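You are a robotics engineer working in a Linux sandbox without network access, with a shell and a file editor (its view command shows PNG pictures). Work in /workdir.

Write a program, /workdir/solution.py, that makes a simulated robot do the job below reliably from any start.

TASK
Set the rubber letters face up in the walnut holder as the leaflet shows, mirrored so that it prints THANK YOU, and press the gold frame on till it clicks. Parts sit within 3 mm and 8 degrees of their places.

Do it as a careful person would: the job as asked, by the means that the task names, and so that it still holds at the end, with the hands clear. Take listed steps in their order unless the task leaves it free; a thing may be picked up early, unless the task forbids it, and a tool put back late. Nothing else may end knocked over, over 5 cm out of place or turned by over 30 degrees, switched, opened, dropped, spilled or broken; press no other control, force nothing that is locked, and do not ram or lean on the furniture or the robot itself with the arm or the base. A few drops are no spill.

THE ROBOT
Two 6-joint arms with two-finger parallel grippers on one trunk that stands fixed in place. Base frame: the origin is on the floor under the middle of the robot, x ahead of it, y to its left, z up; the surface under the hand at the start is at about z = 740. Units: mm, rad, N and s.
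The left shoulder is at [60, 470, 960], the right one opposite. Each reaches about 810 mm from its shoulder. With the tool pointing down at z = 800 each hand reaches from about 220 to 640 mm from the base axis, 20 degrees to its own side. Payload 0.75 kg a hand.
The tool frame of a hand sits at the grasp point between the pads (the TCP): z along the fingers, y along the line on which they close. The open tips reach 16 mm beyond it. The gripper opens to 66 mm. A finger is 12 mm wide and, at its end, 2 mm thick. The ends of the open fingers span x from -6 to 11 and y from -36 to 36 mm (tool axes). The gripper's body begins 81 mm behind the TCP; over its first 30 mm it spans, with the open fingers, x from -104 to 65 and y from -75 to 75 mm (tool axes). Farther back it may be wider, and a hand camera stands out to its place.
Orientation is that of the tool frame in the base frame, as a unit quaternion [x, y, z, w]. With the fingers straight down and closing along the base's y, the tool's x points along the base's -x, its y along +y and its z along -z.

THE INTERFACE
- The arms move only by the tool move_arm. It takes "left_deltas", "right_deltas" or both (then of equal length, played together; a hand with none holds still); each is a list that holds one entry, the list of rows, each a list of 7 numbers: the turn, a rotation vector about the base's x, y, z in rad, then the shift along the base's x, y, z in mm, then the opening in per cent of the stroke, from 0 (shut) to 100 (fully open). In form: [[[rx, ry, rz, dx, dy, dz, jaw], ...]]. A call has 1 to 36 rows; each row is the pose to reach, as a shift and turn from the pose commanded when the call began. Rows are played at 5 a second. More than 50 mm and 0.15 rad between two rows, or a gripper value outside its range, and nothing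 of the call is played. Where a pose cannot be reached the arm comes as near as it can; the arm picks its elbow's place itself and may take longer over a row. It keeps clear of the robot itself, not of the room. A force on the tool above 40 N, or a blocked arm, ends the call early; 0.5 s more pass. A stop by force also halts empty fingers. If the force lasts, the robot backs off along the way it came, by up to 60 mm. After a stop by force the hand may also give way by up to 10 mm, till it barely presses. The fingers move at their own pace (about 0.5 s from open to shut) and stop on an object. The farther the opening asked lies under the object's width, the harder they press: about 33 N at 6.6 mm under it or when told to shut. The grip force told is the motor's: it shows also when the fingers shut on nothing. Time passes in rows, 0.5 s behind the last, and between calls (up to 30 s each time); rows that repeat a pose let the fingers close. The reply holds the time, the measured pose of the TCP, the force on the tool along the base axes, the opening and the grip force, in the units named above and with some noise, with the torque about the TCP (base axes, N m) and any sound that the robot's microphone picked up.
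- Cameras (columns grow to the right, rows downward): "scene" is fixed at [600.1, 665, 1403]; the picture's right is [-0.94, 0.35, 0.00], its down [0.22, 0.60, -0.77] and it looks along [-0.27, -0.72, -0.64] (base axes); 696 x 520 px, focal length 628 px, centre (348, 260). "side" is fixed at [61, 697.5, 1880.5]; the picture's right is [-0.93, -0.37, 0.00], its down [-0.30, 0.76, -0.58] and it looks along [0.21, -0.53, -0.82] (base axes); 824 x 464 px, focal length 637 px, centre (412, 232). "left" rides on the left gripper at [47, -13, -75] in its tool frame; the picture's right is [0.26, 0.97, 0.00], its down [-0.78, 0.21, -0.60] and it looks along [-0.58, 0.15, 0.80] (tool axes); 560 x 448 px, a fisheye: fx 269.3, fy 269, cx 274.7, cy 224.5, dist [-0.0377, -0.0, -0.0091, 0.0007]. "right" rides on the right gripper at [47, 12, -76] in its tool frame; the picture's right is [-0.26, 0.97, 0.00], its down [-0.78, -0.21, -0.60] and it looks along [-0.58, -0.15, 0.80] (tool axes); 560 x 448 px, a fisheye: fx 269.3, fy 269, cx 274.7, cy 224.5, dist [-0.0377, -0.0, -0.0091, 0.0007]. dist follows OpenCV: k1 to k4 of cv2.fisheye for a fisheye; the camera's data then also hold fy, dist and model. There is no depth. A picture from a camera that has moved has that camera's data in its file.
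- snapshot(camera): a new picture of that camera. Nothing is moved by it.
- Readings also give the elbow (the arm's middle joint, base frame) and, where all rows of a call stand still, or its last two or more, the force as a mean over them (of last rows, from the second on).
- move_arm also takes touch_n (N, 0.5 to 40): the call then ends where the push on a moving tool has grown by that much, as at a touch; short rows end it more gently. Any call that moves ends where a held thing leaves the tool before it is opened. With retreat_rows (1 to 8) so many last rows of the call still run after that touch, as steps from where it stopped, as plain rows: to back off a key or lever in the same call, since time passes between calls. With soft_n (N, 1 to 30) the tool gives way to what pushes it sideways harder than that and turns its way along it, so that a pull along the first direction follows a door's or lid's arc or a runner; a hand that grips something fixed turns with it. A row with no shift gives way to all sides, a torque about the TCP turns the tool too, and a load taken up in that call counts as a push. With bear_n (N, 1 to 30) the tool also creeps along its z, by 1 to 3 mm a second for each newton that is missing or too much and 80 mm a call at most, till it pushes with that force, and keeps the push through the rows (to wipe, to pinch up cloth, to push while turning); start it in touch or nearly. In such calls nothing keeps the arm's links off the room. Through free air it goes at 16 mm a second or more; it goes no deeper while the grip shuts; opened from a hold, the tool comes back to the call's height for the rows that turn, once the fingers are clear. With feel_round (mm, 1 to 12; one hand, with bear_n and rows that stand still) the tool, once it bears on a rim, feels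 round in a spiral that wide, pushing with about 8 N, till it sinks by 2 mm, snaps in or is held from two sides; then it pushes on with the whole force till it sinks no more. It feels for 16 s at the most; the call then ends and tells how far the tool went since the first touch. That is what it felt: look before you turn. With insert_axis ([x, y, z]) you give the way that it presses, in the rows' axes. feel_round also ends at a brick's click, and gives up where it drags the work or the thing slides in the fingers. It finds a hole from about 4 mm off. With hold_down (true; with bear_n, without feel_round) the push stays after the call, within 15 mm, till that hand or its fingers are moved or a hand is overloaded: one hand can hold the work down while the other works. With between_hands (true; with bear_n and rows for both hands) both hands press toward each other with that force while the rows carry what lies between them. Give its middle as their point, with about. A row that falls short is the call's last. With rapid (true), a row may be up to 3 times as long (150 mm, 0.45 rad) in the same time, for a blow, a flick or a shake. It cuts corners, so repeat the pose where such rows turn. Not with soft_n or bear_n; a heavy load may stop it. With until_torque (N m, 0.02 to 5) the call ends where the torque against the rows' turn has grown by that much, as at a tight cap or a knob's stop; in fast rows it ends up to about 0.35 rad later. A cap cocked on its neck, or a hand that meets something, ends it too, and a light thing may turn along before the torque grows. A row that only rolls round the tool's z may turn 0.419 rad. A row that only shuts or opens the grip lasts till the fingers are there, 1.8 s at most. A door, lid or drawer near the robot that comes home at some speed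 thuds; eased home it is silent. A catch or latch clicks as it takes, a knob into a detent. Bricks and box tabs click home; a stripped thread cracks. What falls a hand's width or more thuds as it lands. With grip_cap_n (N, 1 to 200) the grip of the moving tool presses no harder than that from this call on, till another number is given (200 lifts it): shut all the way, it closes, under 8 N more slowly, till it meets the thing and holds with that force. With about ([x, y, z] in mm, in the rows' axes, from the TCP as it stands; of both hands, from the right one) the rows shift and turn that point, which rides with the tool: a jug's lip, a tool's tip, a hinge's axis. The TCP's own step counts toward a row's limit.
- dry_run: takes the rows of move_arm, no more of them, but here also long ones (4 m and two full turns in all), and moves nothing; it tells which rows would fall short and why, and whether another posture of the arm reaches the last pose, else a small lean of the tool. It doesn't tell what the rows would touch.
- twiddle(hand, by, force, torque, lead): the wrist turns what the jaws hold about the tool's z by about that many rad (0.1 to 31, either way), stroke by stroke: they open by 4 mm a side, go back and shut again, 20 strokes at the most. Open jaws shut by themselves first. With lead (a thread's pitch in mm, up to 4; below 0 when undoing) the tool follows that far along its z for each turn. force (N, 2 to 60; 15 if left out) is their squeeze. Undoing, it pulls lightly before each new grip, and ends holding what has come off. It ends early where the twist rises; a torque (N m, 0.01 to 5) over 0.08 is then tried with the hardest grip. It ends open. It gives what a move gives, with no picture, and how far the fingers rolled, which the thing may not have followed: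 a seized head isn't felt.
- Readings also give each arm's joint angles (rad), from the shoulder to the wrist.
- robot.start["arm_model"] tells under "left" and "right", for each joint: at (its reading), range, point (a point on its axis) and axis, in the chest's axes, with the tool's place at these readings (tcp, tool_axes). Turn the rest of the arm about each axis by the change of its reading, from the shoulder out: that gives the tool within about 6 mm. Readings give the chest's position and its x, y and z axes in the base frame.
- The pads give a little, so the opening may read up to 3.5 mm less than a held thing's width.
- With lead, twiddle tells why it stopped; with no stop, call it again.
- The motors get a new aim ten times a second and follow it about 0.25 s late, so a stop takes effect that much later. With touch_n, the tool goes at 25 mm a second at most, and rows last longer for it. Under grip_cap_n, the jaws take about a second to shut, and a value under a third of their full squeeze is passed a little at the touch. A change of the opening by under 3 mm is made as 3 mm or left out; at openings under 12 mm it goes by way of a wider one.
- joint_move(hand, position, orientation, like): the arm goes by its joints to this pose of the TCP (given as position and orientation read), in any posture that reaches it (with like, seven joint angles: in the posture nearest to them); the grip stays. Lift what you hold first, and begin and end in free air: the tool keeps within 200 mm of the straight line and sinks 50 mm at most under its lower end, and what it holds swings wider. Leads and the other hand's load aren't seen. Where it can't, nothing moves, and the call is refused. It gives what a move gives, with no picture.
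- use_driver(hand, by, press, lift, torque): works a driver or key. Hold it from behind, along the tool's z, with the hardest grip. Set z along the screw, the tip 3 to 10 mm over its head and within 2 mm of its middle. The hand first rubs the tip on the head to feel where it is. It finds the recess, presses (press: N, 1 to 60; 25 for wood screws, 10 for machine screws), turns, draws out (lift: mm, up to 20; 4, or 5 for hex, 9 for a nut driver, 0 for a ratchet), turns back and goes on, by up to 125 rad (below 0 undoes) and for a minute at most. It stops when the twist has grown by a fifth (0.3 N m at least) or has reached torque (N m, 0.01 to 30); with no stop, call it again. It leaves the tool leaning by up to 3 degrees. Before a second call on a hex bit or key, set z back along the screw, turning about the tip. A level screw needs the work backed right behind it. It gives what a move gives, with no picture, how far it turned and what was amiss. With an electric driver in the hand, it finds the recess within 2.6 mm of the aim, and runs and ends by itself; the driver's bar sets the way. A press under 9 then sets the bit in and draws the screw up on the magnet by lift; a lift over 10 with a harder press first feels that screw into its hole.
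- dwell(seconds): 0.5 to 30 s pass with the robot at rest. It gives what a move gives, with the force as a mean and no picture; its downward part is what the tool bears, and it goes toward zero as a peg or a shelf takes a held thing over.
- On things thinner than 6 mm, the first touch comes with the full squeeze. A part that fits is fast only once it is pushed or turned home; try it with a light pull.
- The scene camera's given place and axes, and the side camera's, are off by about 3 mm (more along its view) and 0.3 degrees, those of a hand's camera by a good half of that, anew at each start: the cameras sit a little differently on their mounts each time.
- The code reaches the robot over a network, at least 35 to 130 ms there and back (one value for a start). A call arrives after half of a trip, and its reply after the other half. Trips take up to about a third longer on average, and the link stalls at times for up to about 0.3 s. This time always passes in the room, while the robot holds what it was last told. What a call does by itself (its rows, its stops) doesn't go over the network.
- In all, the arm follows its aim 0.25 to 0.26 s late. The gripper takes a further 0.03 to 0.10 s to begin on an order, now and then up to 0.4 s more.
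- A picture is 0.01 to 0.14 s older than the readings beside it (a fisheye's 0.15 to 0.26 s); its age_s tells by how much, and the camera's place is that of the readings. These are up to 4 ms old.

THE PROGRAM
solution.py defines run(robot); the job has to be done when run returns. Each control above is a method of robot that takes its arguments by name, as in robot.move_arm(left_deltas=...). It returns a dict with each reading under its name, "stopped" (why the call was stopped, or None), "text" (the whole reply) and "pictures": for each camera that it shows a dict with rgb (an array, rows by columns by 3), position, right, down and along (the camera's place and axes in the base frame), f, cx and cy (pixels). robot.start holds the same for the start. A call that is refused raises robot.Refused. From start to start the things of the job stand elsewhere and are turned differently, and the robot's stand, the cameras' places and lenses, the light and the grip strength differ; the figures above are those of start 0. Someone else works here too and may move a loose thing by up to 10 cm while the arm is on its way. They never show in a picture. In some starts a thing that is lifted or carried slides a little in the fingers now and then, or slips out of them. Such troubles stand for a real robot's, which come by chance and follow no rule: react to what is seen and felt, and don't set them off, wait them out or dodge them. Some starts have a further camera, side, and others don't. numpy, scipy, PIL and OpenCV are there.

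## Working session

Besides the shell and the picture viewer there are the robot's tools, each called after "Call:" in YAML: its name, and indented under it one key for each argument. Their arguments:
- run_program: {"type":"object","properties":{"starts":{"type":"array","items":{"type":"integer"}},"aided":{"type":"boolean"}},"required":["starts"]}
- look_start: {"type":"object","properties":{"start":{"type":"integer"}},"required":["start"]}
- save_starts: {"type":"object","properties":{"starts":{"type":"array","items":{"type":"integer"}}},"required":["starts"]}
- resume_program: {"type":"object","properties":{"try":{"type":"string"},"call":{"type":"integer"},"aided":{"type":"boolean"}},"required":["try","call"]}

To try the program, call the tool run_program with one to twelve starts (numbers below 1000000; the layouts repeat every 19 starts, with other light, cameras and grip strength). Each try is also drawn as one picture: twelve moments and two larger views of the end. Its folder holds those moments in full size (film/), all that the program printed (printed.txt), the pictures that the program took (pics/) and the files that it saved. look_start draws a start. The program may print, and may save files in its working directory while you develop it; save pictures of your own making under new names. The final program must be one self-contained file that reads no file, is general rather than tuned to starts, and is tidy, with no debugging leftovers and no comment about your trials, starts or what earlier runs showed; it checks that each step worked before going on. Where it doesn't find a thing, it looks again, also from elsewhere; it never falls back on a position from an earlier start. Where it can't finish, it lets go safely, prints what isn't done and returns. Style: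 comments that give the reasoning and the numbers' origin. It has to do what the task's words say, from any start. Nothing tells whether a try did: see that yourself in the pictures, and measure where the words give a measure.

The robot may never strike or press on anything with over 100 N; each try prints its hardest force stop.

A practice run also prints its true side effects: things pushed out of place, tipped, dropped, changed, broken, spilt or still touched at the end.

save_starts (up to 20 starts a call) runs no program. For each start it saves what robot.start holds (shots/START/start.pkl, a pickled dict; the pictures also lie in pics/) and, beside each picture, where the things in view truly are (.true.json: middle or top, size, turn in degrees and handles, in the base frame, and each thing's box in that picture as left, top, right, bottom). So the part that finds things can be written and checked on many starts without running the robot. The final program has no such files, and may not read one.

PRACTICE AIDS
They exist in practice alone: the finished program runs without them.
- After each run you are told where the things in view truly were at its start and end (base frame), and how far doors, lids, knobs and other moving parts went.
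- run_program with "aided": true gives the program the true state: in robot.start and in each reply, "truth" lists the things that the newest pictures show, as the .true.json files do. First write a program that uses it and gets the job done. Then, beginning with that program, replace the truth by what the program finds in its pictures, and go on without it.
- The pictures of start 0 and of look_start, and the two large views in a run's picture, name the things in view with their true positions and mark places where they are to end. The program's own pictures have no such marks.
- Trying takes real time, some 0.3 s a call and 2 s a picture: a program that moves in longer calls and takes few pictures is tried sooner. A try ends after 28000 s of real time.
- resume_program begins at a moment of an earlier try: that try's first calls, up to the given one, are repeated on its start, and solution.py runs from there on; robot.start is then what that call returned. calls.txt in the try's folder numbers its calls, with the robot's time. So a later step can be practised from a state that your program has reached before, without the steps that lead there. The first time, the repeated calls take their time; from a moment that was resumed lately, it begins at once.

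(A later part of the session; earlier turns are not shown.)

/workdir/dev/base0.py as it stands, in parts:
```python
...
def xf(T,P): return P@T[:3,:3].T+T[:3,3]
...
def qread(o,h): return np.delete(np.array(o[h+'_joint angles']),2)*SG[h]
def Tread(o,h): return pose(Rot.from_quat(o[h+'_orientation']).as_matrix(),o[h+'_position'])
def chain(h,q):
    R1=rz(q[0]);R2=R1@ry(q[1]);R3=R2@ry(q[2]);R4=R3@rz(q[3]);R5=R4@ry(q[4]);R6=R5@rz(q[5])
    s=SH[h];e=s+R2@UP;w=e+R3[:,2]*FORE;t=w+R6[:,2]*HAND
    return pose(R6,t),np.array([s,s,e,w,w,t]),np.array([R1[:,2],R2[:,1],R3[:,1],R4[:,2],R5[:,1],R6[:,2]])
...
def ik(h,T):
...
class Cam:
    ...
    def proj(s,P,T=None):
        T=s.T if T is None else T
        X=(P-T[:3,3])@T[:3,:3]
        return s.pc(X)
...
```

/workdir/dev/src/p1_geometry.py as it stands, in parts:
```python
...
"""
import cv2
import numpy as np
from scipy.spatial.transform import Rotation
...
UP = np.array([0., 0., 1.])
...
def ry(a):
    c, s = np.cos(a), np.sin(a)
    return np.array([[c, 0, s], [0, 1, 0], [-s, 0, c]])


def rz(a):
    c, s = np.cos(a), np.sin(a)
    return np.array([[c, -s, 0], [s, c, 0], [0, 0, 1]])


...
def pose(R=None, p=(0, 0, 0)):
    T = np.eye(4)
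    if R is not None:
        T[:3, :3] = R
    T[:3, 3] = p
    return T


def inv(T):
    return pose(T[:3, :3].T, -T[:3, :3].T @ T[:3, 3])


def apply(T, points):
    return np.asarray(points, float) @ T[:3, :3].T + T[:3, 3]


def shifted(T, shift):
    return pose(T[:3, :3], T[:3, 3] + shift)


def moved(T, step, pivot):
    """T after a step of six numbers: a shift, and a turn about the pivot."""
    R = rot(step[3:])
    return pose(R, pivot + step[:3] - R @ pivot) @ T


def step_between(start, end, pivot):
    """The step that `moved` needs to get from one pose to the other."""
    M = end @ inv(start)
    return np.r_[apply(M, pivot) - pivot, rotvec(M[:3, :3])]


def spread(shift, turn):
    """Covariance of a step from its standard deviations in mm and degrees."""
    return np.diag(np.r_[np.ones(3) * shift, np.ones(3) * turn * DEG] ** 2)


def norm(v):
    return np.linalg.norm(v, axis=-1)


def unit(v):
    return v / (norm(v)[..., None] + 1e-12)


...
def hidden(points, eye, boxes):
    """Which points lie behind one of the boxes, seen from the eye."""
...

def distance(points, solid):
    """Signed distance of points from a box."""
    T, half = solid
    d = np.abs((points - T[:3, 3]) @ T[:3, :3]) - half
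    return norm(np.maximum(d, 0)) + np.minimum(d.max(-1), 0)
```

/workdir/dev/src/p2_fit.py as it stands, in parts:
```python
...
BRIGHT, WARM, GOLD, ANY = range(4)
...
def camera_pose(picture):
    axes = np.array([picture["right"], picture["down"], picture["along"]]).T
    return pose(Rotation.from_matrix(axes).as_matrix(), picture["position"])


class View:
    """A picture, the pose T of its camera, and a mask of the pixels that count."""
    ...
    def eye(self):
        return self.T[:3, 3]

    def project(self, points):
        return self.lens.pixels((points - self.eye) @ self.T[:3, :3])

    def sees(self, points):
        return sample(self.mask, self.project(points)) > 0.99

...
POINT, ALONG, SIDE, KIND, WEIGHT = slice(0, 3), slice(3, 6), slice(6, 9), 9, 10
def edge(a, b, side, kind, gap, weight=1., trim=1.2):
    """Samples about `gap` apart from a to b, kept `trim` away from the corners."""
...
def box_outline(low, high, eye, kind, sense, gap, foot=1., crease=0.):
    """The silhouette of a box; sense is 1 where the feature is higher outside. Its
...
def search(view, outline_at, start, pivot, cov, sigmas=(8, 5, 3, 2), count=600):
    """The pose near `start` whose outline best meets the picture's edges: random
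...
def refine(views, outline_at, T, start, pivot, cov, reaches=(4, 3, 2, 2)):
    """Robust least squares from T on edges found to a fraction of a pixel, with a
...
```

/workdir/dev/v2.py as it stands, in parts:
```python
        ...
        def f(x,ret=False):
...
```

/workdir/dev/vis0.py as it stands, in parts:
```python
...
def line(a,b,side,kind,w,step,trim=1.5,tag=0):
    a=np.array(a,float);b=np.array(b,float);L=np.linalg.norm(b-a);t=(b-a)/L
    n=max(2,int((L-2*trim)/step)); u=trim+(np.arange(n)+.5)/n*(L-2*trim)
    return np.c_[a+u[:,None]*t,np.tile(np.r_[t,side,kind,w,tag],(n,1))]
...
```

View /tmp/t.png

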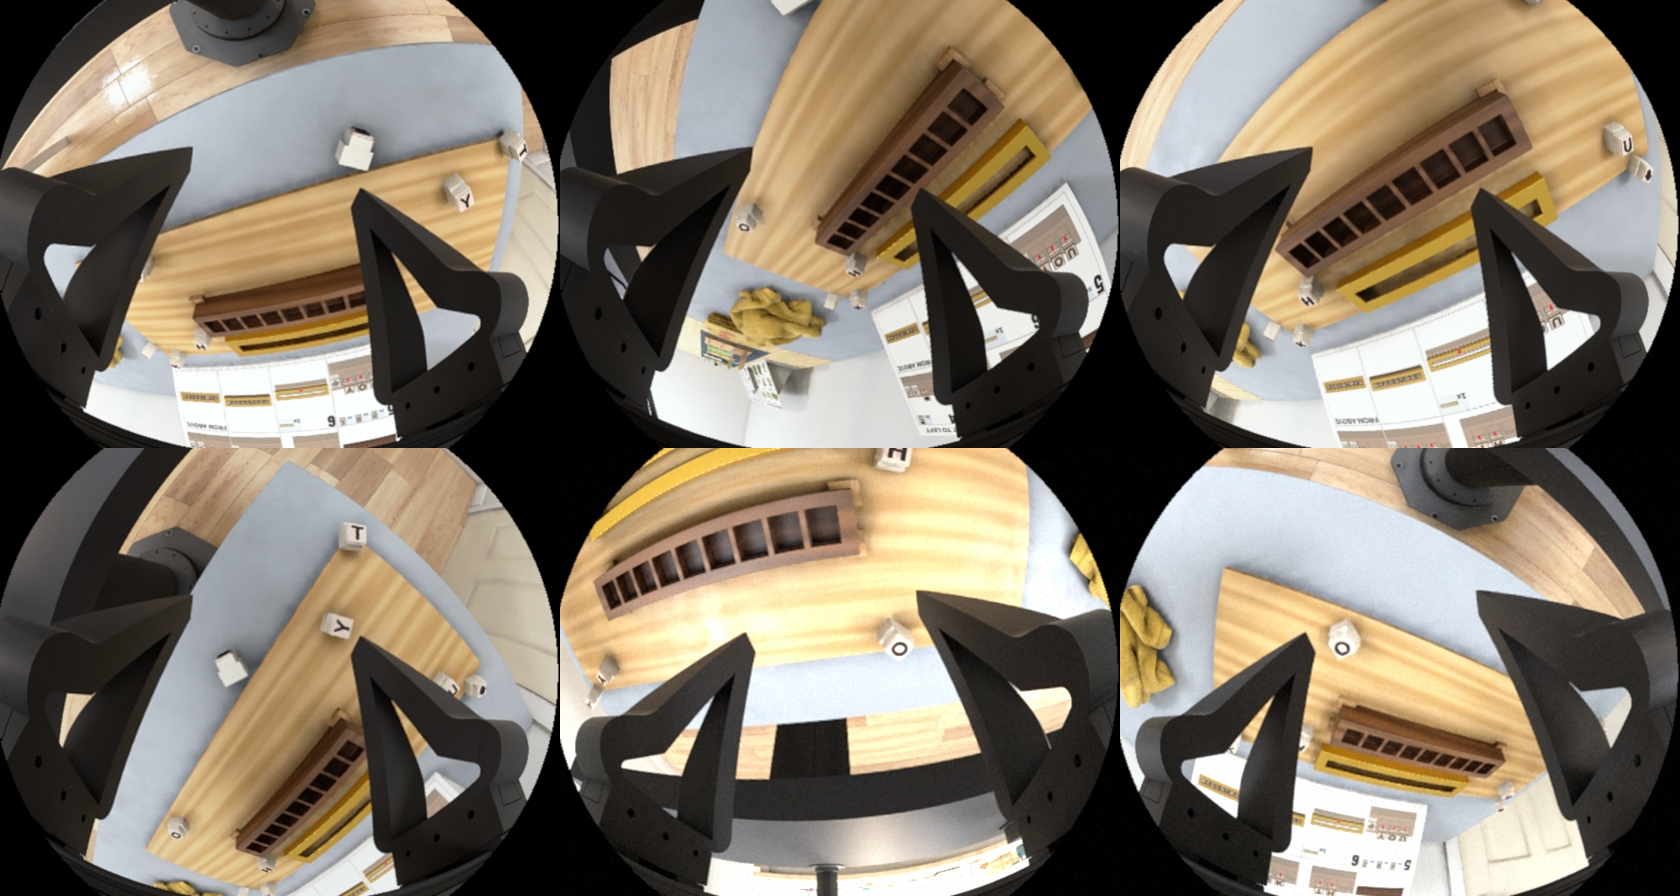

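```bash
cd /workdir/dev; python3 v2.py 2>&1 | grep -E "^[0-9]+ [lr] "; python3 - <<'E'
import sys; sys.path.insert(0,'.')
from base0 import *
# lag statistics vs direction and gravity torque
def grav(h,q):
    T,P,A=chain(h,q)
    g=np.array([0,0,-1.]); e=P[2];w=P[3];s=P[0]
    pts=[(s+e)/2,(e+w)/2,w+T[:3,2]*80]
    out=np.zeros(6)
    for m,p,last in zip((0.8,0.7,1.0),pts,(2,3,6)):
        for j in range(last): out[j]+=m*9.81*np.cross(p-P[j],g)@A[j]/1000
    return out
for st in (12,7,17,2):
  S,log=pickle.load(open(f'../runs/004_start{st}/log.pkl','rb'))
  for h in ('left','right'):
    rows=[];prev=None
    for e in log:
        if e[0]=='move' and e[1]==h:
            q=ik(h,e[2][-1]);qr=qread(e[3],h)
            if prev is not None and np.allclose(e[2][-1],e[2][-2] if len(e[2])>1 else 0): rows.append(np.r_[q-prev,qr-q,grav(h,q)])
            prev=q
    rows=np.array(rows);s=''
    for j in range(6):
        for sg in (1,-1):
            m=rows[:,j]*sg>0.05
            s+=' %5.1f(%.1f)'%(rows[m,6+j].mean()*1e3,rows[m,6+j].std()*1e3) if m.sum() else '     -     '
        s+=' |'
    print(st,h[0],s)
print(rows[:,12:].min(0),rows[:,12:].max(0))
E
```

```text
12 l 22 dq [-1.4  0.1  0.8  4.2 -0.6 -3.8] sag [ 0.01 -0.15 -0.08 -0.05] cam [ 0.5  0.1 -1.3] [-0.27 -0.02 -0.01] b [-0.6 -2.8  0. ] mad [0.55 0.26 0.4  0.14 0.14 0.05]
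12 r 22 dq [-0.1 -0.5  1.1  0.8 -1.9  0.5] sag [ 0.02 -0.16 -0.16 -0.59] cam [-0.4  1.  -1.1] [-0.04 -0.22 -0.01] b [-2.8 -1.1  0.1] mad [0.86 0.43 0.44 0.12 0.22 0.11]
7 l 22 dq [-2.4 -0.3  0.3  5.9 -2.  -0.4] sag [ 0.04  0.   -0.06  0.14] cam [-0.3  2.5  1.1] [-0.3  -0.32 -0.01] b [-1.8 -3.  -0.1] mad [0.59 0.63 0.34 0.09 0.15 0.05]
7 r 14 dq [-1.5  0.5  0.   2.2  2.8  3.1] sag [-0.01 -0.27 -0.49  0.37] cam [ 3.5  0.1 -2.5] [ 0.07 -0.16  0.01] b [0.5 0.1 0.1] mad [0.26 0.62 0.38 0.1  0.17 0.06]
17 l 22 dq [ 0.3 -0.2  0.9 -0.5  0.2 -1.1] sag [ 0.01 -0.19 -0.02  0.09] cam [ 0.5  0.3 -0.1] [ 0.02 -0.18 -0.01] b [ 0.4 -0.3  0.1] mad [0.8  0.48 0.61 0.08 0.23 0.12]
17 r 21 dq [-0.3 -0.7  0.5  1.4 -1.6  4.7] sag [ 0.03 -0.05  0.07 -0.15] cam [-1.4  0.8  0.7] [-0.01 -0.4  -0.  ] b [-4.  -1.7 -0.3] mad [0.33 0.31 0.39 0.09 0.15 0.11]
2 l 21 dq [ 0.2  0.1  0.4  0.2  1.5 -1.5] sag [-0.   -0.11 -0.28  0.25] cam [ 3.7  0.9 -1. ] [ 0.04 -0.13 -0.02] b [ 2.4 -0.7  0.1] mad [0.79 0.34 0.51 0.1  0.12 0.1 ]
2 r 21 dq [ 0.5 -0.5  1.2 -1.1 -0.9 -2.9] sag [ 0.04 -0.18  0.15  0.28] cam [0.5 1.3 1. ] [ 0.03 -0.2  -0.01] b [-0.4  0.1  0. ] mad [0.55 0.34 0.36 0.14 0.18 0.09]
12 l    5.2(2.9)   7.8(5.7) |  -5.3(12.4)  21.6(13.3) |   1.6(22.1)   6.9(22.7) | -13.8(10.1) -14.1(6.1) |  17.5(21.9)  14.7(26.7) |   8.5(7.9)  18.8(13.1) |
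12 r   -4.1(5.2)   3.5(4.5) |  -8.8(13.0)  27.4(11.3) | -14.0(17.5)  14.7(22.8) |  -2.1(12.7)  13.8(12.2) |   4.9(25.6)  24.7(23.4) |  -6.1(9.5)  -0.2(12.5) |
7 l   -2.1(6.0)   4.3(4.7) | -12.8(11.2)  29.2(12.3) |  -5.6(9.4)  24.1(21.2) | -16.0(2.5)  16.6(7.0) |   0.0(18.5)   8.4(9.2) |  -0.7(11.6)   7.1(11.1) |
7 r   -7.3(6.1)  -0.6(4.9) |  11.0(24.4)  30.9(16.6) | -23.6(22.0) -33.6(47.5) |  14.7(15.1)   7.0(13.8) |  42.5(31.7)  33.4(23.9) | -15.2(15.3)   0.1(9.2) |
17 l    3.0(5.1)   7.0(3.8) |  -7.8(15.2)  27.9(9.6) |  -7.7(10.1)  10.8(27.2) | -21.8(6.8) -15.8(8.5) |  13.2(26.4)   9.6(14.3) |   7.2(11.4)  13.4(9.7) |
17 r   -5.3(4.3)  -1.7(5.0) |   8.2(23.5)  30.9(13.6) | -11.7(19.9) -20.0(42.6) |   8.0(11.9)  23.6(2.9) |  24.2(35.1)  20.3(20.5) | -10.2(8.7) -11.0(10.8) |
2 l    3.0(3.7)   2.7(4.4) |   4.6(7.8)  36.5(15.2) | -34.0(21.9)  -6.2(16.2) | -18.7(13.0) -11.0(10.8) |  23.3(17.9)  46.5(24.2) |   8.0(11.0)  15.3(11.0) |
2 r   -2.4(6.7)   2.1(6.0) |  -7.4(8.6)  20.1(7.8) |  -0.4(10.2)  16.6(14.4) |  -3.1(14.6)   9.3(15.1) |   2.7(13.6)   5.4(13.8) |  -1.6(7.0)  -4.8(9.8) |
[ 0.     3.542  3.483 -0.252 -0.117 -0.   ] [0.    9.605 3.973 0.17  0.19  0.   ]
```

```bash
cd /workdir/dev; python3 - <<'E'
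import sys; sys.path.insert(0,'.')
from base0 import *
ims=[]
for st,cam,h in ((0,'scene','left'),(0,'scene','right'),(3,'scene','left'),(0,'side','left'),(5,'scene','left'),(8,'scene','right')):
    S=pickle.load(open(f'../shots/{st}/start.pkl','rb'))
    if cam not in S['pictures']: cam='scene'
    c=Cam(S['pictures'][cam]);T=Tread(S,h)
    u0=c.proj(xf(T,np.array([[-10,0,-90.]])))[0];k=2.6
    M=np.array([[k,0,260-k*u0[0]],[0,k,240-k*u0[1]]])
    im=cv2.warpAffine((255*(c.rgb[:,:,::-1]/255)**0.6).astype(np.uint8),M,(520,480),flags=cv2.INTER_CUBIC)
    import itertools
    C=np.array(list(itertools.product((-104,65),(-75,75),(-81,-111))),float)
    U=c.proj(xf(T,C))*k+M[:,2]
    for i in range(8):
        for j in range(i):
            if (C[i]!=C[j]).sum()==1: cv2.line(im,tuple(U[i].astype(int).tolist()),tuple(U[j].astype(int).tolist()),(0,0,255) if C[i,0]+C[j,0]<-200 else (0,255,0),1)
    ims.append(im)
cv2.imwrite('/tmp/t.png',np.vstack([np.hstack(ims[:3]),np.hstack(ims[3:])]))
E
```

```text
(no output)
```

View /tmp/t.png

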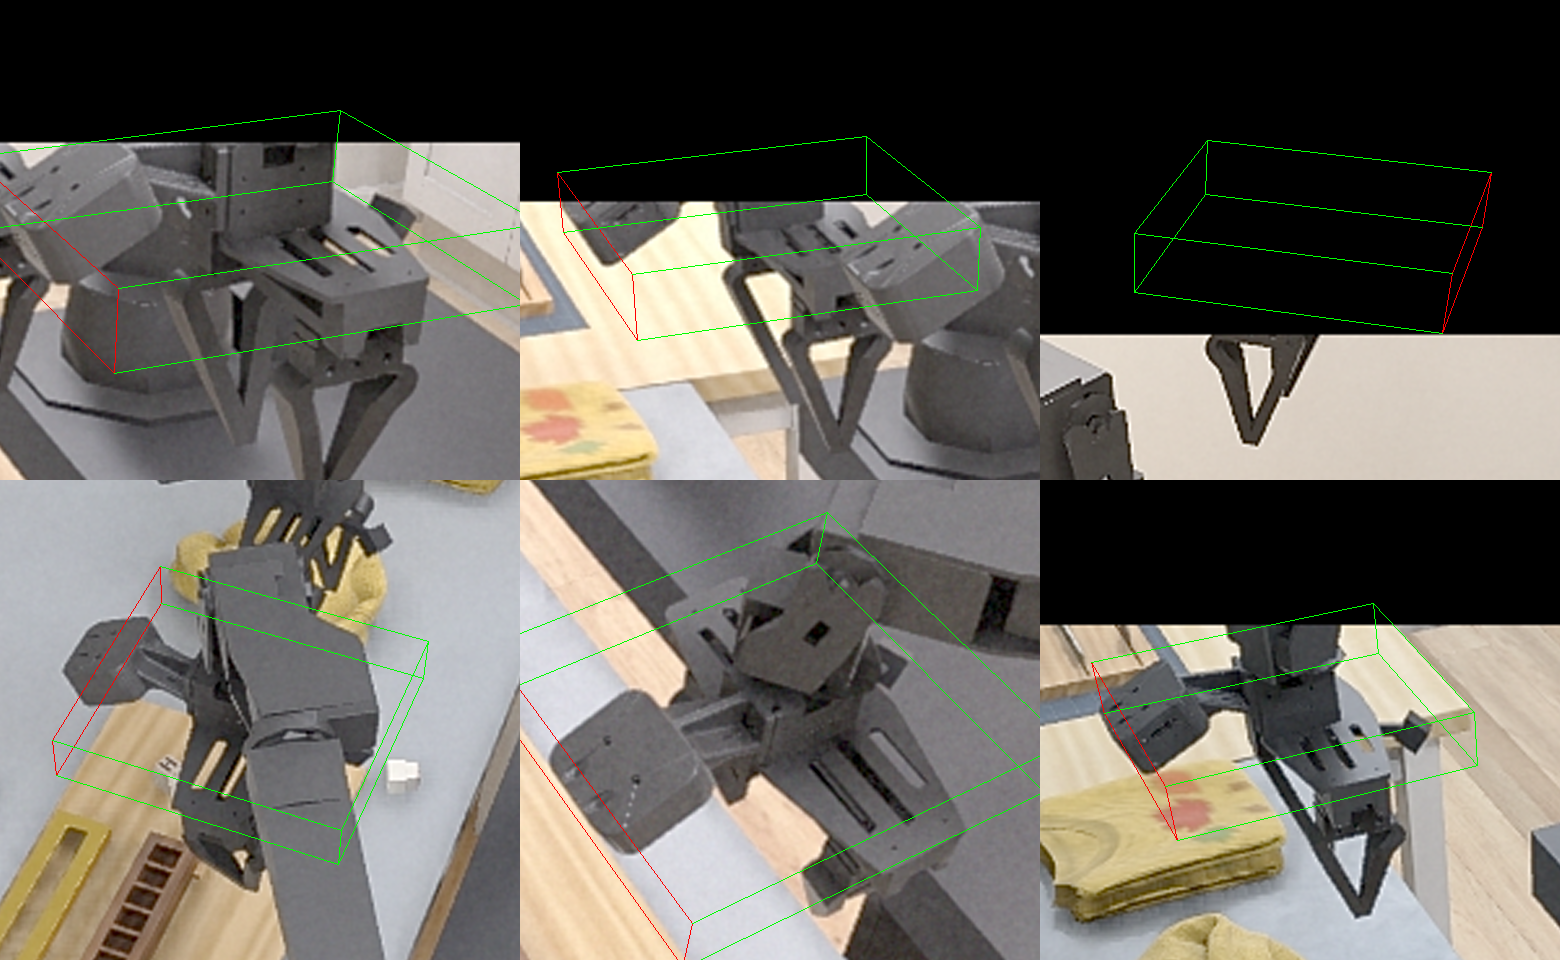

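```bash
cd /workdir/dev; cat > src/p3_hand.py <<'E'


# ---------------------------------------------------------------- the hand's shape

STROKE = 66.
# Corners of a finger in the tool frame, with y counted outward from half the opening,
# as triangulated in the hand cameras' pictures: its blade, and its root.
BLADE = np.array([[-0.1, -1, 13.6], [9.7, -0.9, 13.7], [8.6, 1.5, 15.7], [0, 1.5, 15.7],
                  [-22.3, 5.1, -49], [20, 6, -39], [18, 19.3, -29.2], [-20, 20, -35]])
ROOT = np.array([[20, 6, -39], [18, 19.3, -29.2], [-22.3, 5.1, -49], [28, 6, -47],
                 [28, 24, -47], [21, 26, -72], [21, 5, -72], [-28, 5, -72]])
PAD = np.array([4., 0., 10.])       # the middle of the fingers' last 10 mm, where they grip
# Rail, housing, camera and wrist: they fill the span that the robot's data give.
BODY = (([-30, -75, -111], [30, 75, -72]), ([-112, -26, -140], [-30, 26, -81]),
        ([30, -28, -111], [65, 28, -68]), ([-38, -38, -235], [38, 38, -111]))


def finger(corners, width, side):
    return (corners + [0, width / 2, 0]) * [1, side, 1]


def lines(corners, pairs, count):
    return np.concatenate([np.linspace(corners[i], corners[j], count) for i, j in pairs])


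def finger_outline(width):
    """The three edges of each finger that always stand against the room."""
    rows = []
    for side in (-1, 1):
        p = finger(BLADE, width, side)
        rows += [edge(p[0], p[4], [-1, -side, 0], BRIGHT, 1.5),
                 edge(p[0], p[1], [0, -side, 1], BRIGHT, 0.7),
                 edge(p[2], p[6], [1, side, 0], BRIGHT, 1.5)]
    return np.concatenate(rows)


def mask_hull(view, points, margin):
    """Takes what the points cover, and a margin in pixels, out of the view's mask."""
    hull = cv2.convexHull(np.round(view.project(points) * 8).astype(np.int32))
    cv2.fillConvexPoly(view.mask, hull, 0, shift=3)
    cv2.polylines(view.mask, [hull], True, 0, 2 * margin, shift=3)


def mask_fingers(view, tool, width):
    pairs = [(i, j) for i in range(8) for j in range(i)]
    for side in (-1, 1):
        for part in (BLADE, ROOT):
            mask_hull(view, apply(tool, lines(finger(part, width, side), pairs, 5)), 4)
    rail = np.linspace([-30, -75, -68], [-30, 75, -68], 15)
    mask_hull(view, apply(tool, np.r_[rail, rail + [50, 0, -5]]), 4)


@functools.lru_cache(None)
def hand_spheres(width):
    """The hand as balls (x, y, z, radius) that include the room it should be given:
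    little at the fingertips, which are guided by sight, 7 mm round the body."""
    balls = []
    for side in (-1, 1):
        blade = lines(finger(BLADE, width, side), ((0, 4), (1, 5), (2, 6), (3, 7)), 9)
        balls.append(np.c_[blade, 1 + (16 - blade[:, 2]) / 16])
        balls.append(np.c_[finger(ROOT, width, side), np.full(len(ROOT), 7)])
    for low, high in BODY:
        axes = [np.linspace(a + 9, b - 9, int(np.ceil((b - a - 18) / 24)) + 1)
                for a, b in zip(low, high)]
        middles = np.stack(np.meshgrid(*axes), -1).reshape(-1, 3)
        balls.append(np.c_[middles, np.full(len(middles), 19)])
    return np.concatenate(balls)


def clearance(tool, width, solids):
    """The least gap between the hand and the solids, beyond the room it is given."""
    balls = hand_spheres(round(width))
    return (distances(apply(tool, balls[:, :3]), solids) - balls[:, 3]).min()


# ---------------------------------------------------------------- the arm's kinematics

# The links and joint ranges of robot.start["arm_model"], in one sense for both arms.
SHOULDER = {"left": np.array([60., 470, 960]), "right": np.array([60., -470, 960])}
SENSE = {"left": np.array([-1, 1, 1, -1, 1, -1]), "right": np.ones(6)}
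UPPER_ARM, FOREARM, WRIST_TO_TCP = np.array([59.6, 0, 300]), 300., 199.7
# The ranges are cut to keep the elbow bent (straight at 0.2) and the wrist unflipped.
LOWEST = np.array([-2.9, -1.6, 0.5, -1.5, 0.3, -2.95])
HIGHEST = np.array([2.9, 1.15, 2.9, 1.5, 2.1, 2.95])


def chain(hand, q):
    """The tool's pose in the base frame, and a point and the axis of each joint."""
    waist = rz(q[0])
    upper = waist @ ry(q[1])
    fore = upper @ ry(q[2])
    wrist = fore @ rz(q[3]) @ ry(q[4])
    shoulder = SHOULDER[hand]
    elbow = shoulder + upper @ UPPER_ARM
    centre = elbow + fore[:, 2] * FOREARM
    return (pose(wrist @ rz(q[5]), centre + wrist[:, 2] * WRIST_TO_TCP),
            np.array([shoulder, shoulder, elbow, centre, centre, centre]),
            np.array([UP, waist[:, 1], waist[:, 1], fore[:, 2], wrist[:, 1], wrist[:, 2]]))


def joints_for(hand, T):
    """The elbow-up joint angles for a tool pose; too far off, the arm comes out straight."""
    centre = T[:3, 3] - T[:3, 2] * WRIST_TO_TCP - SHOULDER[hand]
    upper, offset = norm(UPPER_ARM), np.arctan2(UPPER_ARM[0], UPPER_ARM[2])
    bend = np.arccos(np.clip((centre @ centre - upper ** 2 - FOREARM ** 2)
                             / (2 * upper * FOREARM), -1, 1))
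    waist = np.arctan2(centre[1], centre[0])
    shoulder = (np.arctan2(np.hypot(*centre[:2]), centre[2]) - offset
                - np.arctan2(FOREARM * np.sin(bend), upper + FOREARM * np.cos(bend)))
    M = (rz(waist) @ ry(shoulder + bend + offset)).T @ T[:3, :3]
    return np.array([waist, shoulder, bend + offset, np.arctan2(M[1, 2], M[0, 2]),
                     np.arccos(np.clip(M[2, 2], -1, 1)), np.arctan2(M[2, 1], -M[2, 0])])


def jacobian(points, axes, pivot):
    return np.r_[np.cross(axes, pivot - points).T, axes.T]


def gravity(hand, q):
    """Torque of the arm's weight on each joint in N m, from rough masses of the links."""
    tool, points, axes = chain(hand, q)
    torque = np.zeros(6)
    for kg, middle, joints in ((0.8, (points[1] + points[2]) / 2, 2),
                               (0.7, (points[2] + points[3]) / 2, 3),
                               (1.0, points[3] + 80 * tool[:3, 2], 6)):
        torque[:joints] -= kg * 9.81e-3 * jacobian(points, axes, middle)[2, :joints]
    return torque
E
python3 - <<'E'
s=open('/workdir/dev/src/p1_geometry.py').read()
s=s.replace("import cv2\n","import functools\n\nimport cv2\n")
i=s.index("def distance(points, solid)")
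s=s[:i]+'''def distances(points, boxes):
    """Signed distance of each point from the nearest of the boxes."""
    T, half = np.array([b[0] for b in boxes]), np.array([b[1] for b in boxes])
    d = np.abs((points - T[:, None, :3, 3]) @ T[:, :3, :3]) - half[:, None]
    return (norm(np.maximum(d, 0)) + np.minimum(d.max(-1), 0)).min(0)
'''
open('/workdir/dev/src/p1_geometry.py','w').write(s)
print(repr(open('/workdir/dev/src/p2_fit.py').read()[:30]))
E
cat > build.py <<'E'
import glob,sys
parts=sorted(glob.glob('/workdir/dev/src/p*.py'))
src='\n\n\n'.join(open(p).read().strip('\n') for p in parts)+'\n'
open('/workdir/dev/core.py','w').write(src)
if len(sys.argv)>1:
    extra='' if sys.argv[1]=='final' else ''.join('\n\n'+open('/workdir/dev/'+a).read() for a in sys.argv[1:])
    open('/workdir/solution.py','w').write(src+extra)
E
python3 build.py; cat > /tmp/m.py <<'E'
import sys; sys.path.insert(0,'/workdir/dev')
from core import *
import pickle
S,log=pickle.load(open('/workdir/runs/005_start12/log.pkl','rb'))
ims=[]
for e in [e for e in log if e[0]=='snap'][:14]:
    h=e[1]
    tool=pose(Rotation.from_quat(S[h+'_orientation']).as_matrix(),S[h+'_position'])
    mount=inv(tool)@camera_pose(S['pictures'][h])
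    v=View(S['pictures'][h],mount); o=finger_outline(66); cov=spread(1.5,0.17)
    T=search(v,lambda T,e:o,np.eye(4),v.eye,cov,(5,3,2),200); f=refine([v],lambda T,e:o,T,np.eye(4),v.eye,cov)
    mount=inv(f.T)@mount
    v=View(e[2],mount); mask_fingers(v,np.eye(4),e[3][h+'_width'])
    im=v.rgb[:,:,::-1].copy(); im[...,2]+=70*(1-v.mask); ims.append(np.clip(im,0,255).astype(np.uint8))
ims=[ims[i] for i in (0,2,4,7,10,13)]
cv2.imwrite('/tmp/t.png',np.vstack([np.hstack(ims[:3]),np.hstack(ims[3:])]))
print(len(hand_spheres(40)))
E
python3 /tmp/m.py
```

```text
'# ----------------------------'
280
```

View /tmp/t.png

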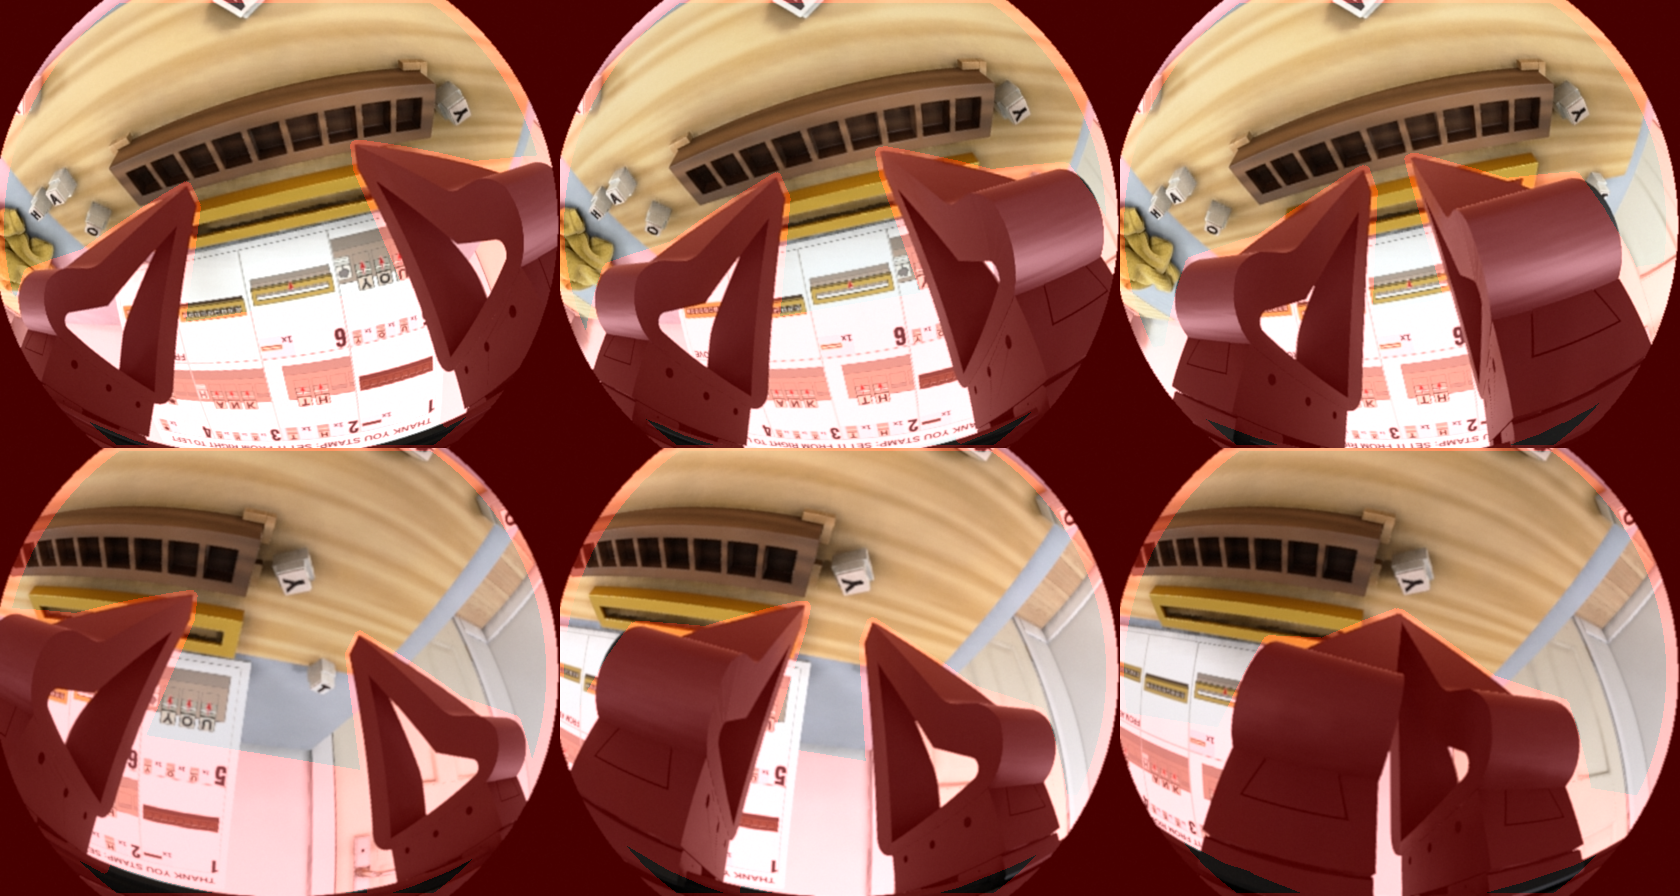

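```bash
cd /workdir/dev; python3 - <<'E'
s=open('/workdir/dev/src/p3_hand.py').read()
s=s.replace("""    rail = np.linspace([-30, -75, -68], [-30, 75, -68], 15)
    mask_hull(view, apply(tool, np.r_[rail, rail + [50, 0, -5]]), 4)
""","""    view.mask[-45:] = 0             # the gripper's body
""")
s=s.replace("[28, 24, -47], [21, 26, -72]","[28, 26, -47], [24, 27, -72]")
open('/workdir/dev/src/p3_hand.py','w').write(s)
E
cat > src/p4_arm.py <<'E'
# ---------------------------------------------------------------- the arms

# What stands between the readings and the true hand, with its likely size: an offset
# in each joint (the tool is 2 to 6 degrees off), sag per N m in four of them, a shift
# of the base against the board, and what the fingers leave unknown of the camera's seat.
ERROR_MEAN = np.r_[np.zeros(6), np.array([-0.15, -0.05, 0, 0]) * DEG, np.zeros(9)]
ERROR_SIZE = np.r_[np.array([1.5, 0.8, 1, 3.5, 2.2, 3.5, 0.1, 0.2, 0.3, 0.1]) * DEG,
                   5, 5, 2, 1, 1, 1, np.full(3, 0.2 * DEG)]
UNMODELLED = spread(0.6, 0.15)      # the scatter of pictures about that model
# A joint rests behind its aim by its friction, and below it by its load.
FRICTION = np.array([3., 21, 6, 3, 3, 4]) / 1000
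DROOP = np.array([0., 24, 0, 0, 3, 0]) / 1000


class Trouble(Exception):
    """A step did not go as planned; the job looks again and goes on from there."""


class Arm:
    """One arm. It learns from its camera where its hand truly is, and aims its
    joints beyond their goals by their friction, so that they come to rest on them."""

    def __init__(self, robot, hand, base):
        self.robot, self.hand, self.base = robot, hand, base
        self.errors, self.error_cov = ERROR_MEAN.copy(), np.diag(ERROR_SIZE ** 2)
        self.sightings = []
        self.rest = np.eye(4)           # what the last picture added to the model
        self.lag = np.array([DROOP - FRICTION, DROOP + FRICTION])   # going up, going down
        self.aim = None
        self.jaw = STROKE
        self.read(robot.start)
        self.mount = self.find_mount(robot.start["pictures"][hand])

    # ------------------------------------------------------------ where the hand is

    def read(self, reply):
        """Takes in a reply. The joint angles come rounded, so the pose refines them."""
        hand = self.hand
        self.reply, self.width = reply, reply[hand + "_width"]
        told = pose(Rotation.from_quat(reply[hand + "_orientation"]).as_matrix(),
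                    reply[hand + "_position"])
        q = np.delete(reply[hand + "_joint angles"], 2) * SENSE[hand]
        T, points, axes = chain(hand, q)
        weight = np.r_[10, 10, 10, 700, 700, 700]       # one over each reading's noise
        A = jacobian(points, axes, T[:3, 3]) * weight[:, None]
        miss = step_between(T, told, T[:3, 3]) * weight
        self.q = q + np.linalg.solve(A.T @ A + 1400 ** 2 * np.eye(6), A.T @ miss)

    def find_mount(self, picture):
        """The camera's pose in the tool frame, set right by the fingers that it sees."""
        given = inv(chain(self.hand, self.q)[0]) @ camera_pose(picture)
        view, outline, cov = View(picture, given), finger_outline(self.width), spread(1.6, 0.2)
        fits = [fit_outline(view, lambda T, eye: outline, np.eye(4), view.eye, cov, (5, 3, 2))
                for _ in range(3)]
        return inv(max(fits, key=lambda fit: fit.share).T) @ given

    def model(self, q):
        """The tool's pose at the readings q, and its derivative by the errors."""
        errors, load = self.errors, gravity(self.hand, q)
        T, points, axes = chain(self.hand, q + errors[:6] + np.r_[0, errors[6:10], 0] * load)
        J = jacobian(points, axes, T[:3, 3])
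        J = np.c_[J, J[:, 1:5] * load[1:5], np.eye(6, 3), np.kron(np.eye(2), T[:3, :3])]
        T = self.base @ shifted(T, errors[10:13]) @ pose(rot(errors[16:]), errors[13:16])
        return T, np.kron(np.eye(2), self.base[:3, :3]) @ J

    @property
    def tool(self):
        return self.model(self.q)[0] @ self.rest

    def joints(self, tool):
        """The readings at which the tool truly has this pose."""
        errors = self.errors
        T = inv(self.base) @ tool @ inv(pose(rot(errors[16:]), errors[13:16]) @ self.rest)
        q = joints_for(self.hand, shifted(T, -errors[10:13])) - errors[:6]
        return q - np.r_[0, errors[6:10], 0] * gravity(self.hand, q)

    def reaches(self, tool, spare=0.):
        q = self.joints(tool)
        return bool(((q > LOWEST + spare) & (q < HIGHEST - spare)).all())

    def doubt(self):
        """Covariance of the tool's pose, about the TCP."""
        J = self.model(self.q)[1]
        return J @ self.error_cov @ J.T + 2 * UNMODELLED

    def learn(self, tool, info):
        """Adds a sighting of the tool's true pose and fits the errors to all of them
        anew, robustly, so that a picture that was misread does no lasting harm."""
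        self.sightings.append((self.q, tool, np.linalg.solve(np.eye(6) + info @ UNMODELLED, info)))
        for turn in range(4 if len(self.sightings) < 8 else 2):
            H = np.diag(ERROR_SIZE ** -2)
            pull = H @ (ERROR_MEAN - self.errors)
            for q, seen, weight in self.sightings:
                T, J = self.model(q)
                miss = step_between(T, seen, T[:3, 3])
                if len(self.sightings) >= 8 or turn > 1:
                    weight = weight / (1 + miss @ weight @ miss / 12)
                H, pull = H + J.T @ weight @ J, pull + J.T @ weight @ miss
            self.error_cov = np.linalg.inv(H)
            self.errors = self.errors + self.error_cov @ pull
        self.rest = inv(self.model(self.q)[0]) @ tool

    def view(self, picture=None):
        """A picture from the hand's camera, placed by the model, with the fingers masked."""
        if picture is None:
            picture = self.robot.snapshot(camera=self.hand)["pictures"][self.hand]
        view = View(picture, self.tool @ self.mount)
        mask_fingers(view, self.tool, self.width)
        return view

    # ------------------------------------------------------------ moving

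    def rebase(self):
        """Rows count from the last command, which is unknown at the start and after a
        stop. A joint move to where the hand already is makes it known."""
        aim = self.q - self.lag[1]
        T = chain(self.hand, aim)[0]
        self.read(self.robot.joint_move(
            hand=self.hand, position=T[:3, 3].tolist(),
            orientation=Rotation.from_matrix(T[:3, :3]).as_quat().tolist(),
            like=list(self.reply[self.hand + "_joint angles"])))
        self.aim = aim

    def send(self, aims, **options):
        """Plays the joints' aims as rows, in calls short enough to turn by under pi."""
        for first in range(0, len(aims), 20):
            start, rows = chain(self.hand, self.aim)[0], []
            for aim in aims[first:first + 20]:
                step = step_between(start, chain(self.hand, aim)[0], start[:3, 3])
                rows.append([*step[3:].tolist(), *step[:3].tolist(), 100 * self.jaw / STROKE])
            self.read(self.robot.move_arm(**{self.hand + "_deltas": [rows]}, **options))
            self.aim = aim
            if self.reply["stopped"]:
                self.aim = None
                raise Trouble(f"the {self.hand} arm was stopped: {self.reply['stopped']}")

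    def play(self, goals, hold=1):
        """Leads the readings through the goals, a row each, and notes how far behind
        its aim each joint ends."""
        if self.aim is None:
            self.rebase()
        aims, last, way = [self.aim], self.q, np.zeros(6, int)
        for goal in goals:
            going = np.abs(goal - last) > 4e-4
            way = np.where(going, np.sign(goal - last), way)
            last = np.where(going, goal, last)
            aim = np.where(going, goal - np.where(way > 0, *self.lag), aims[-1])
            step = step_between(*(chain(self.hand, q)[0] for q in (aims[-1], aim)),
                                chain(self.hand, aim)[0][:3, 3])
            rows = int(max(norm(step[:3]) / 45, norm(step[3:]) / 0.14)) + 1   # a row's limits
            aims += list(np.linspace(aims[-1], aim, rows + 1)[1:])
        self.send(aims[1:] + aims[-1:] * hold)
        return way

    def follow(self, tools, pace=28., hold=1):
        """Moves through the tool poses by straight lines in the joints, at most `pace`
        mm a row, easing in and out."""
        corners = np.array([self.q] + [self.joints(T) for T in tools])
        return self.travel(corners, pace, hold)

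    def travel(self, corners, pace=28., hold=1):
        length = [0.]
        for a, b in zip(corners, corners[1:]):
            step = jacobian(*chain(self.hand, (a + b) / 2)[1:],
                            chain(self.hand, (a + b) / 2)[0][:3, 3]) @ (b - a)
            length.append(length[-1] + max(norm(step[:3]), 230 * norm(step[3:]), 1e-3))
        rows = int(1.25 * length[-1] / pace) + 1
        speed = np.minimum(np.minimum(np.arange(rows), np.arange(rows)[::-1]) + 1, 3)
        along = np.cumsum(speed) / speed.sum() * length[-1]
        return self.play(np.array([np.interp(along, length, q) for q in corners.T]).T, hold)

    def line(self, tool, pace=15., hold=1):
        """Moves the tool along a straight line."""
        start = self.tool
        step = step_between(start, tool, start[:3, 3])
        parts = int(max(norm(step[:3]) / 15, norm(step[3:]) / 0.1)) + 1
        return self.follow([moved(start, step * (k + 1) / parts, start[:3, 3])
                            for k in range(parts)], pace, hold)

    def set_jaw(self, width, rows=3, **options):
        if self.aim is None:
            self.rebase()
        self.jaw = width
        self.send([self.aim] * rows, **options)
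E
cat >> src/p2_fit.py <<'E'


def fit_outline(view, outline_at, start, pivot, cov, sigmas=(8, 5, 3, 2), count=300):
    T = search(view, outline_at, start, pivot, cov, sigmas, count)
    return refine([view], outline_at, T, start, pivot, cov)
E
cat > src/p5_ground.py <<'E'
# ---------------------------------------------------------------- board and holder

HOLDER_BOX = box([*-HOLDER, BOARD_TOP], [*HOLDER, HOLDER_TOP])


def pocket_place(slot):
    """The middle of a pocket's mouth; slot 0 is at the robot's right."""
    return np.array([0, (slot - 4) * PITCH, HOLDER_TOP])


def rim(middle, half, kind, sense, gap, weight=1.):
    """A level rectangle's outline; sense is 1 where the feature is higher outside."""
    signs = np.array([[1, 1, 0], [-1, 1, 0], [-1, -1, 0], [1, -1, 0], [1, 1, 0]])
    corners = middle + signs * np.r_[half, 0]
    return np.concatenate([edge(a, b, sense * unit(a + b - 2 * middle), kind, gap, weight)
                           for a, b in zip(corners, corners[1:])])


@functools.lru_cache(None)
def pocket_rims(filled):
    """An empty pocket is darker than the walnut round it, a block's foot is paler."""
    return np.concatenate([rim(pocket_place(slot), POCKET, BRIGHT, 1, 4, 0.7)
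                           for slot in range(filled, 9)] + [np.zeros((0, 11))])


def ground_outline(eye, filled, blockers):
    """Board and holder as seen from the eye. Shadows blur the foot edges."""
    outline = np.r_[
        box_outline([*-HOLDER, BOARD_TOP], [*HOLDER, HOLDER_TOP], eye, BRIGHT, 1, 4, 0.3, 0.5),
        box_outline([*-BOARD, 0], [*BOARD, BOARD_TOP], eye, WARM, -1, 8, 0.3),
        pocket_rims(filled)]
    blockers = [(HOLDER_BOX[0], HOLDER_BOX[1] - 0.1)] + blockers
    return outline[~hidden(outline[:, POINT], eye, blockers)]


def place_view(arm, view, filled, blockers):
    """Puts a hand's view right by the board and holder in it; tells if that worked."""
    def outline_at(T, eye):
        return ground_outline(apply(inv(T), eye), filled, blockers)

    start, pivot, cov = np.eye(4), arm.tool[:3, 3], arm.doubt()
    lost = np.trace(cov[:3, :3]) > 3 ** 2
    fit = refine([view], outline_at, start, start, pivot, cov)
    for attempt in range(6):
        if fit.share > 0.6 and (attempt > 2 or not lost):
            break
        other = fit_outline(view, outline_at, start, pivot, cov * (1 + attempt // 2))
        fit = max(fit, other, key=lambda f: f.share * f.seen)
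    if fit.share < 0.5 or fit.seen < 15:
        return fit
    view.T = inv(fit.T) @ view.T
    arm.learn(view.T @ inv(arm.mount), fit.info)
    return fit
E
cat > x1.py <<'E'
import pickle
np.set_printoptions(precision=2, suppress=True, linewidth=170)
LOG=[]
class Spy:
    def __init__(s,r): s.r=r; s.start=r.start; s.truth={}; s.take(r.start)
    def take(s,o):
        for t in o.get('truth') or []: s.truth[t['name']]=t
    def __getattr__(s,n):
        def f(**k):
            o=getattr(s.r,n)(**k); s.take(o); s.last=o; return o
        return f
_play=Arm.play
def play(self,goals,hold=1):
    q0=self.q.copy()
    way=_play(self,goals,hold)
    LOG.append(('play',self.hand,q0,np.array(goals),self.aim,self.q,way,self.reply))
    return way
Arm.play=play
DOWN=np.diag([-1.,1,-1])
def run(robot):
    try: go(Spy(robot))
    finally: pickle.dump(LOG,open('log.pkl','wb'))
def go(robot):
    H=robot.truth['walnut stamp holder']['centre']; base=pose(p=[-H[0],-H[1],-740])
    LOG.append(('start',robot.start,base))
    arms={h:Arm(robot,h,base) for h in ('left','right')}
    def look(a,tag,pic=None):
        v=a.view(pic); T0=v.T.copy()
        f=place_view(a,v,0,[box([60,-115,10],[110,115,24])])
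        d=step_between(T0,v.T,T0[:3,3])
        print(a.hand[0],tag,'%.2f %d'%(f.share,f.seen),d[:3],d[3:]/DEG)
        LOG.append(('look',a.hand,tag,pic or robot.last['pictures'][a.hand],v.T,a.tool,a.width,f.share,dict(robot.truth),a.q))
    def park(a):
        s=1 if a.hand=='left' else -1
        a.follow([shifted(a.tool,[0,0,max(0,150-a.tool[2,3])]),base@pose(rz(-s*0.5)@DOWN,[290,380*s,1000])])
    for h,a in arms.items(): look(a,'start',robot.start['pictures'][h]); park(a)
    for h,s in (('left',1),('right',-1)):
        a=arms[h]
        for p,yaw,t in (([-110,100*s,170],-s*0.3,0),([-40,120*s,140],-s*1.4,0),([-20,200*s,140],s*0.8,0),([0,60*s,120],-s*1.5,-0.4),([0,100*s,120],s*1.3,0.4)):
            T=pose(rz(yaw)@ry(t)@DOWN,p)
            if a.reaches(T): a.follow([T]); look(a,'survey')
        for n,t in list(robot.truth.items()):
            if 'block' not in n or t['centre'][1]*s<=0 : continue
            c=apply(base,t['centre']); k=0
            for yaw in RNG.permutation(12)*np.pi/6:
                tilt=(0,0.45,-0.3,0.2)[k]
                R=rz(yaw)@ry(tilt)@DOWN
                T=pose(R,c+[0,0,14]-R@[4,0,(38,42,42,70)[k]])
                solids=[box([-300,-400,-10],[300,400,42]),box([150,-300,0],[300,300,130]),box([-300,-600,0],[300,-345,95])]
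                if not a.reaches(T) or not a.reaches(shifted(T,[0,0,50])) or clearance(T,66,solids)<0: continue
                a.follow([shifted(a.tool,[0,0,40]),shifted(T,[0,0,50]),T]); look(a,n); k+=1
                if k==4: break
        park(a)
E
python3 build.py x1.py; python3 -c "import sys; sys.path.insert(0,'/workdir'); import solution"
```

```text
(no output)
```

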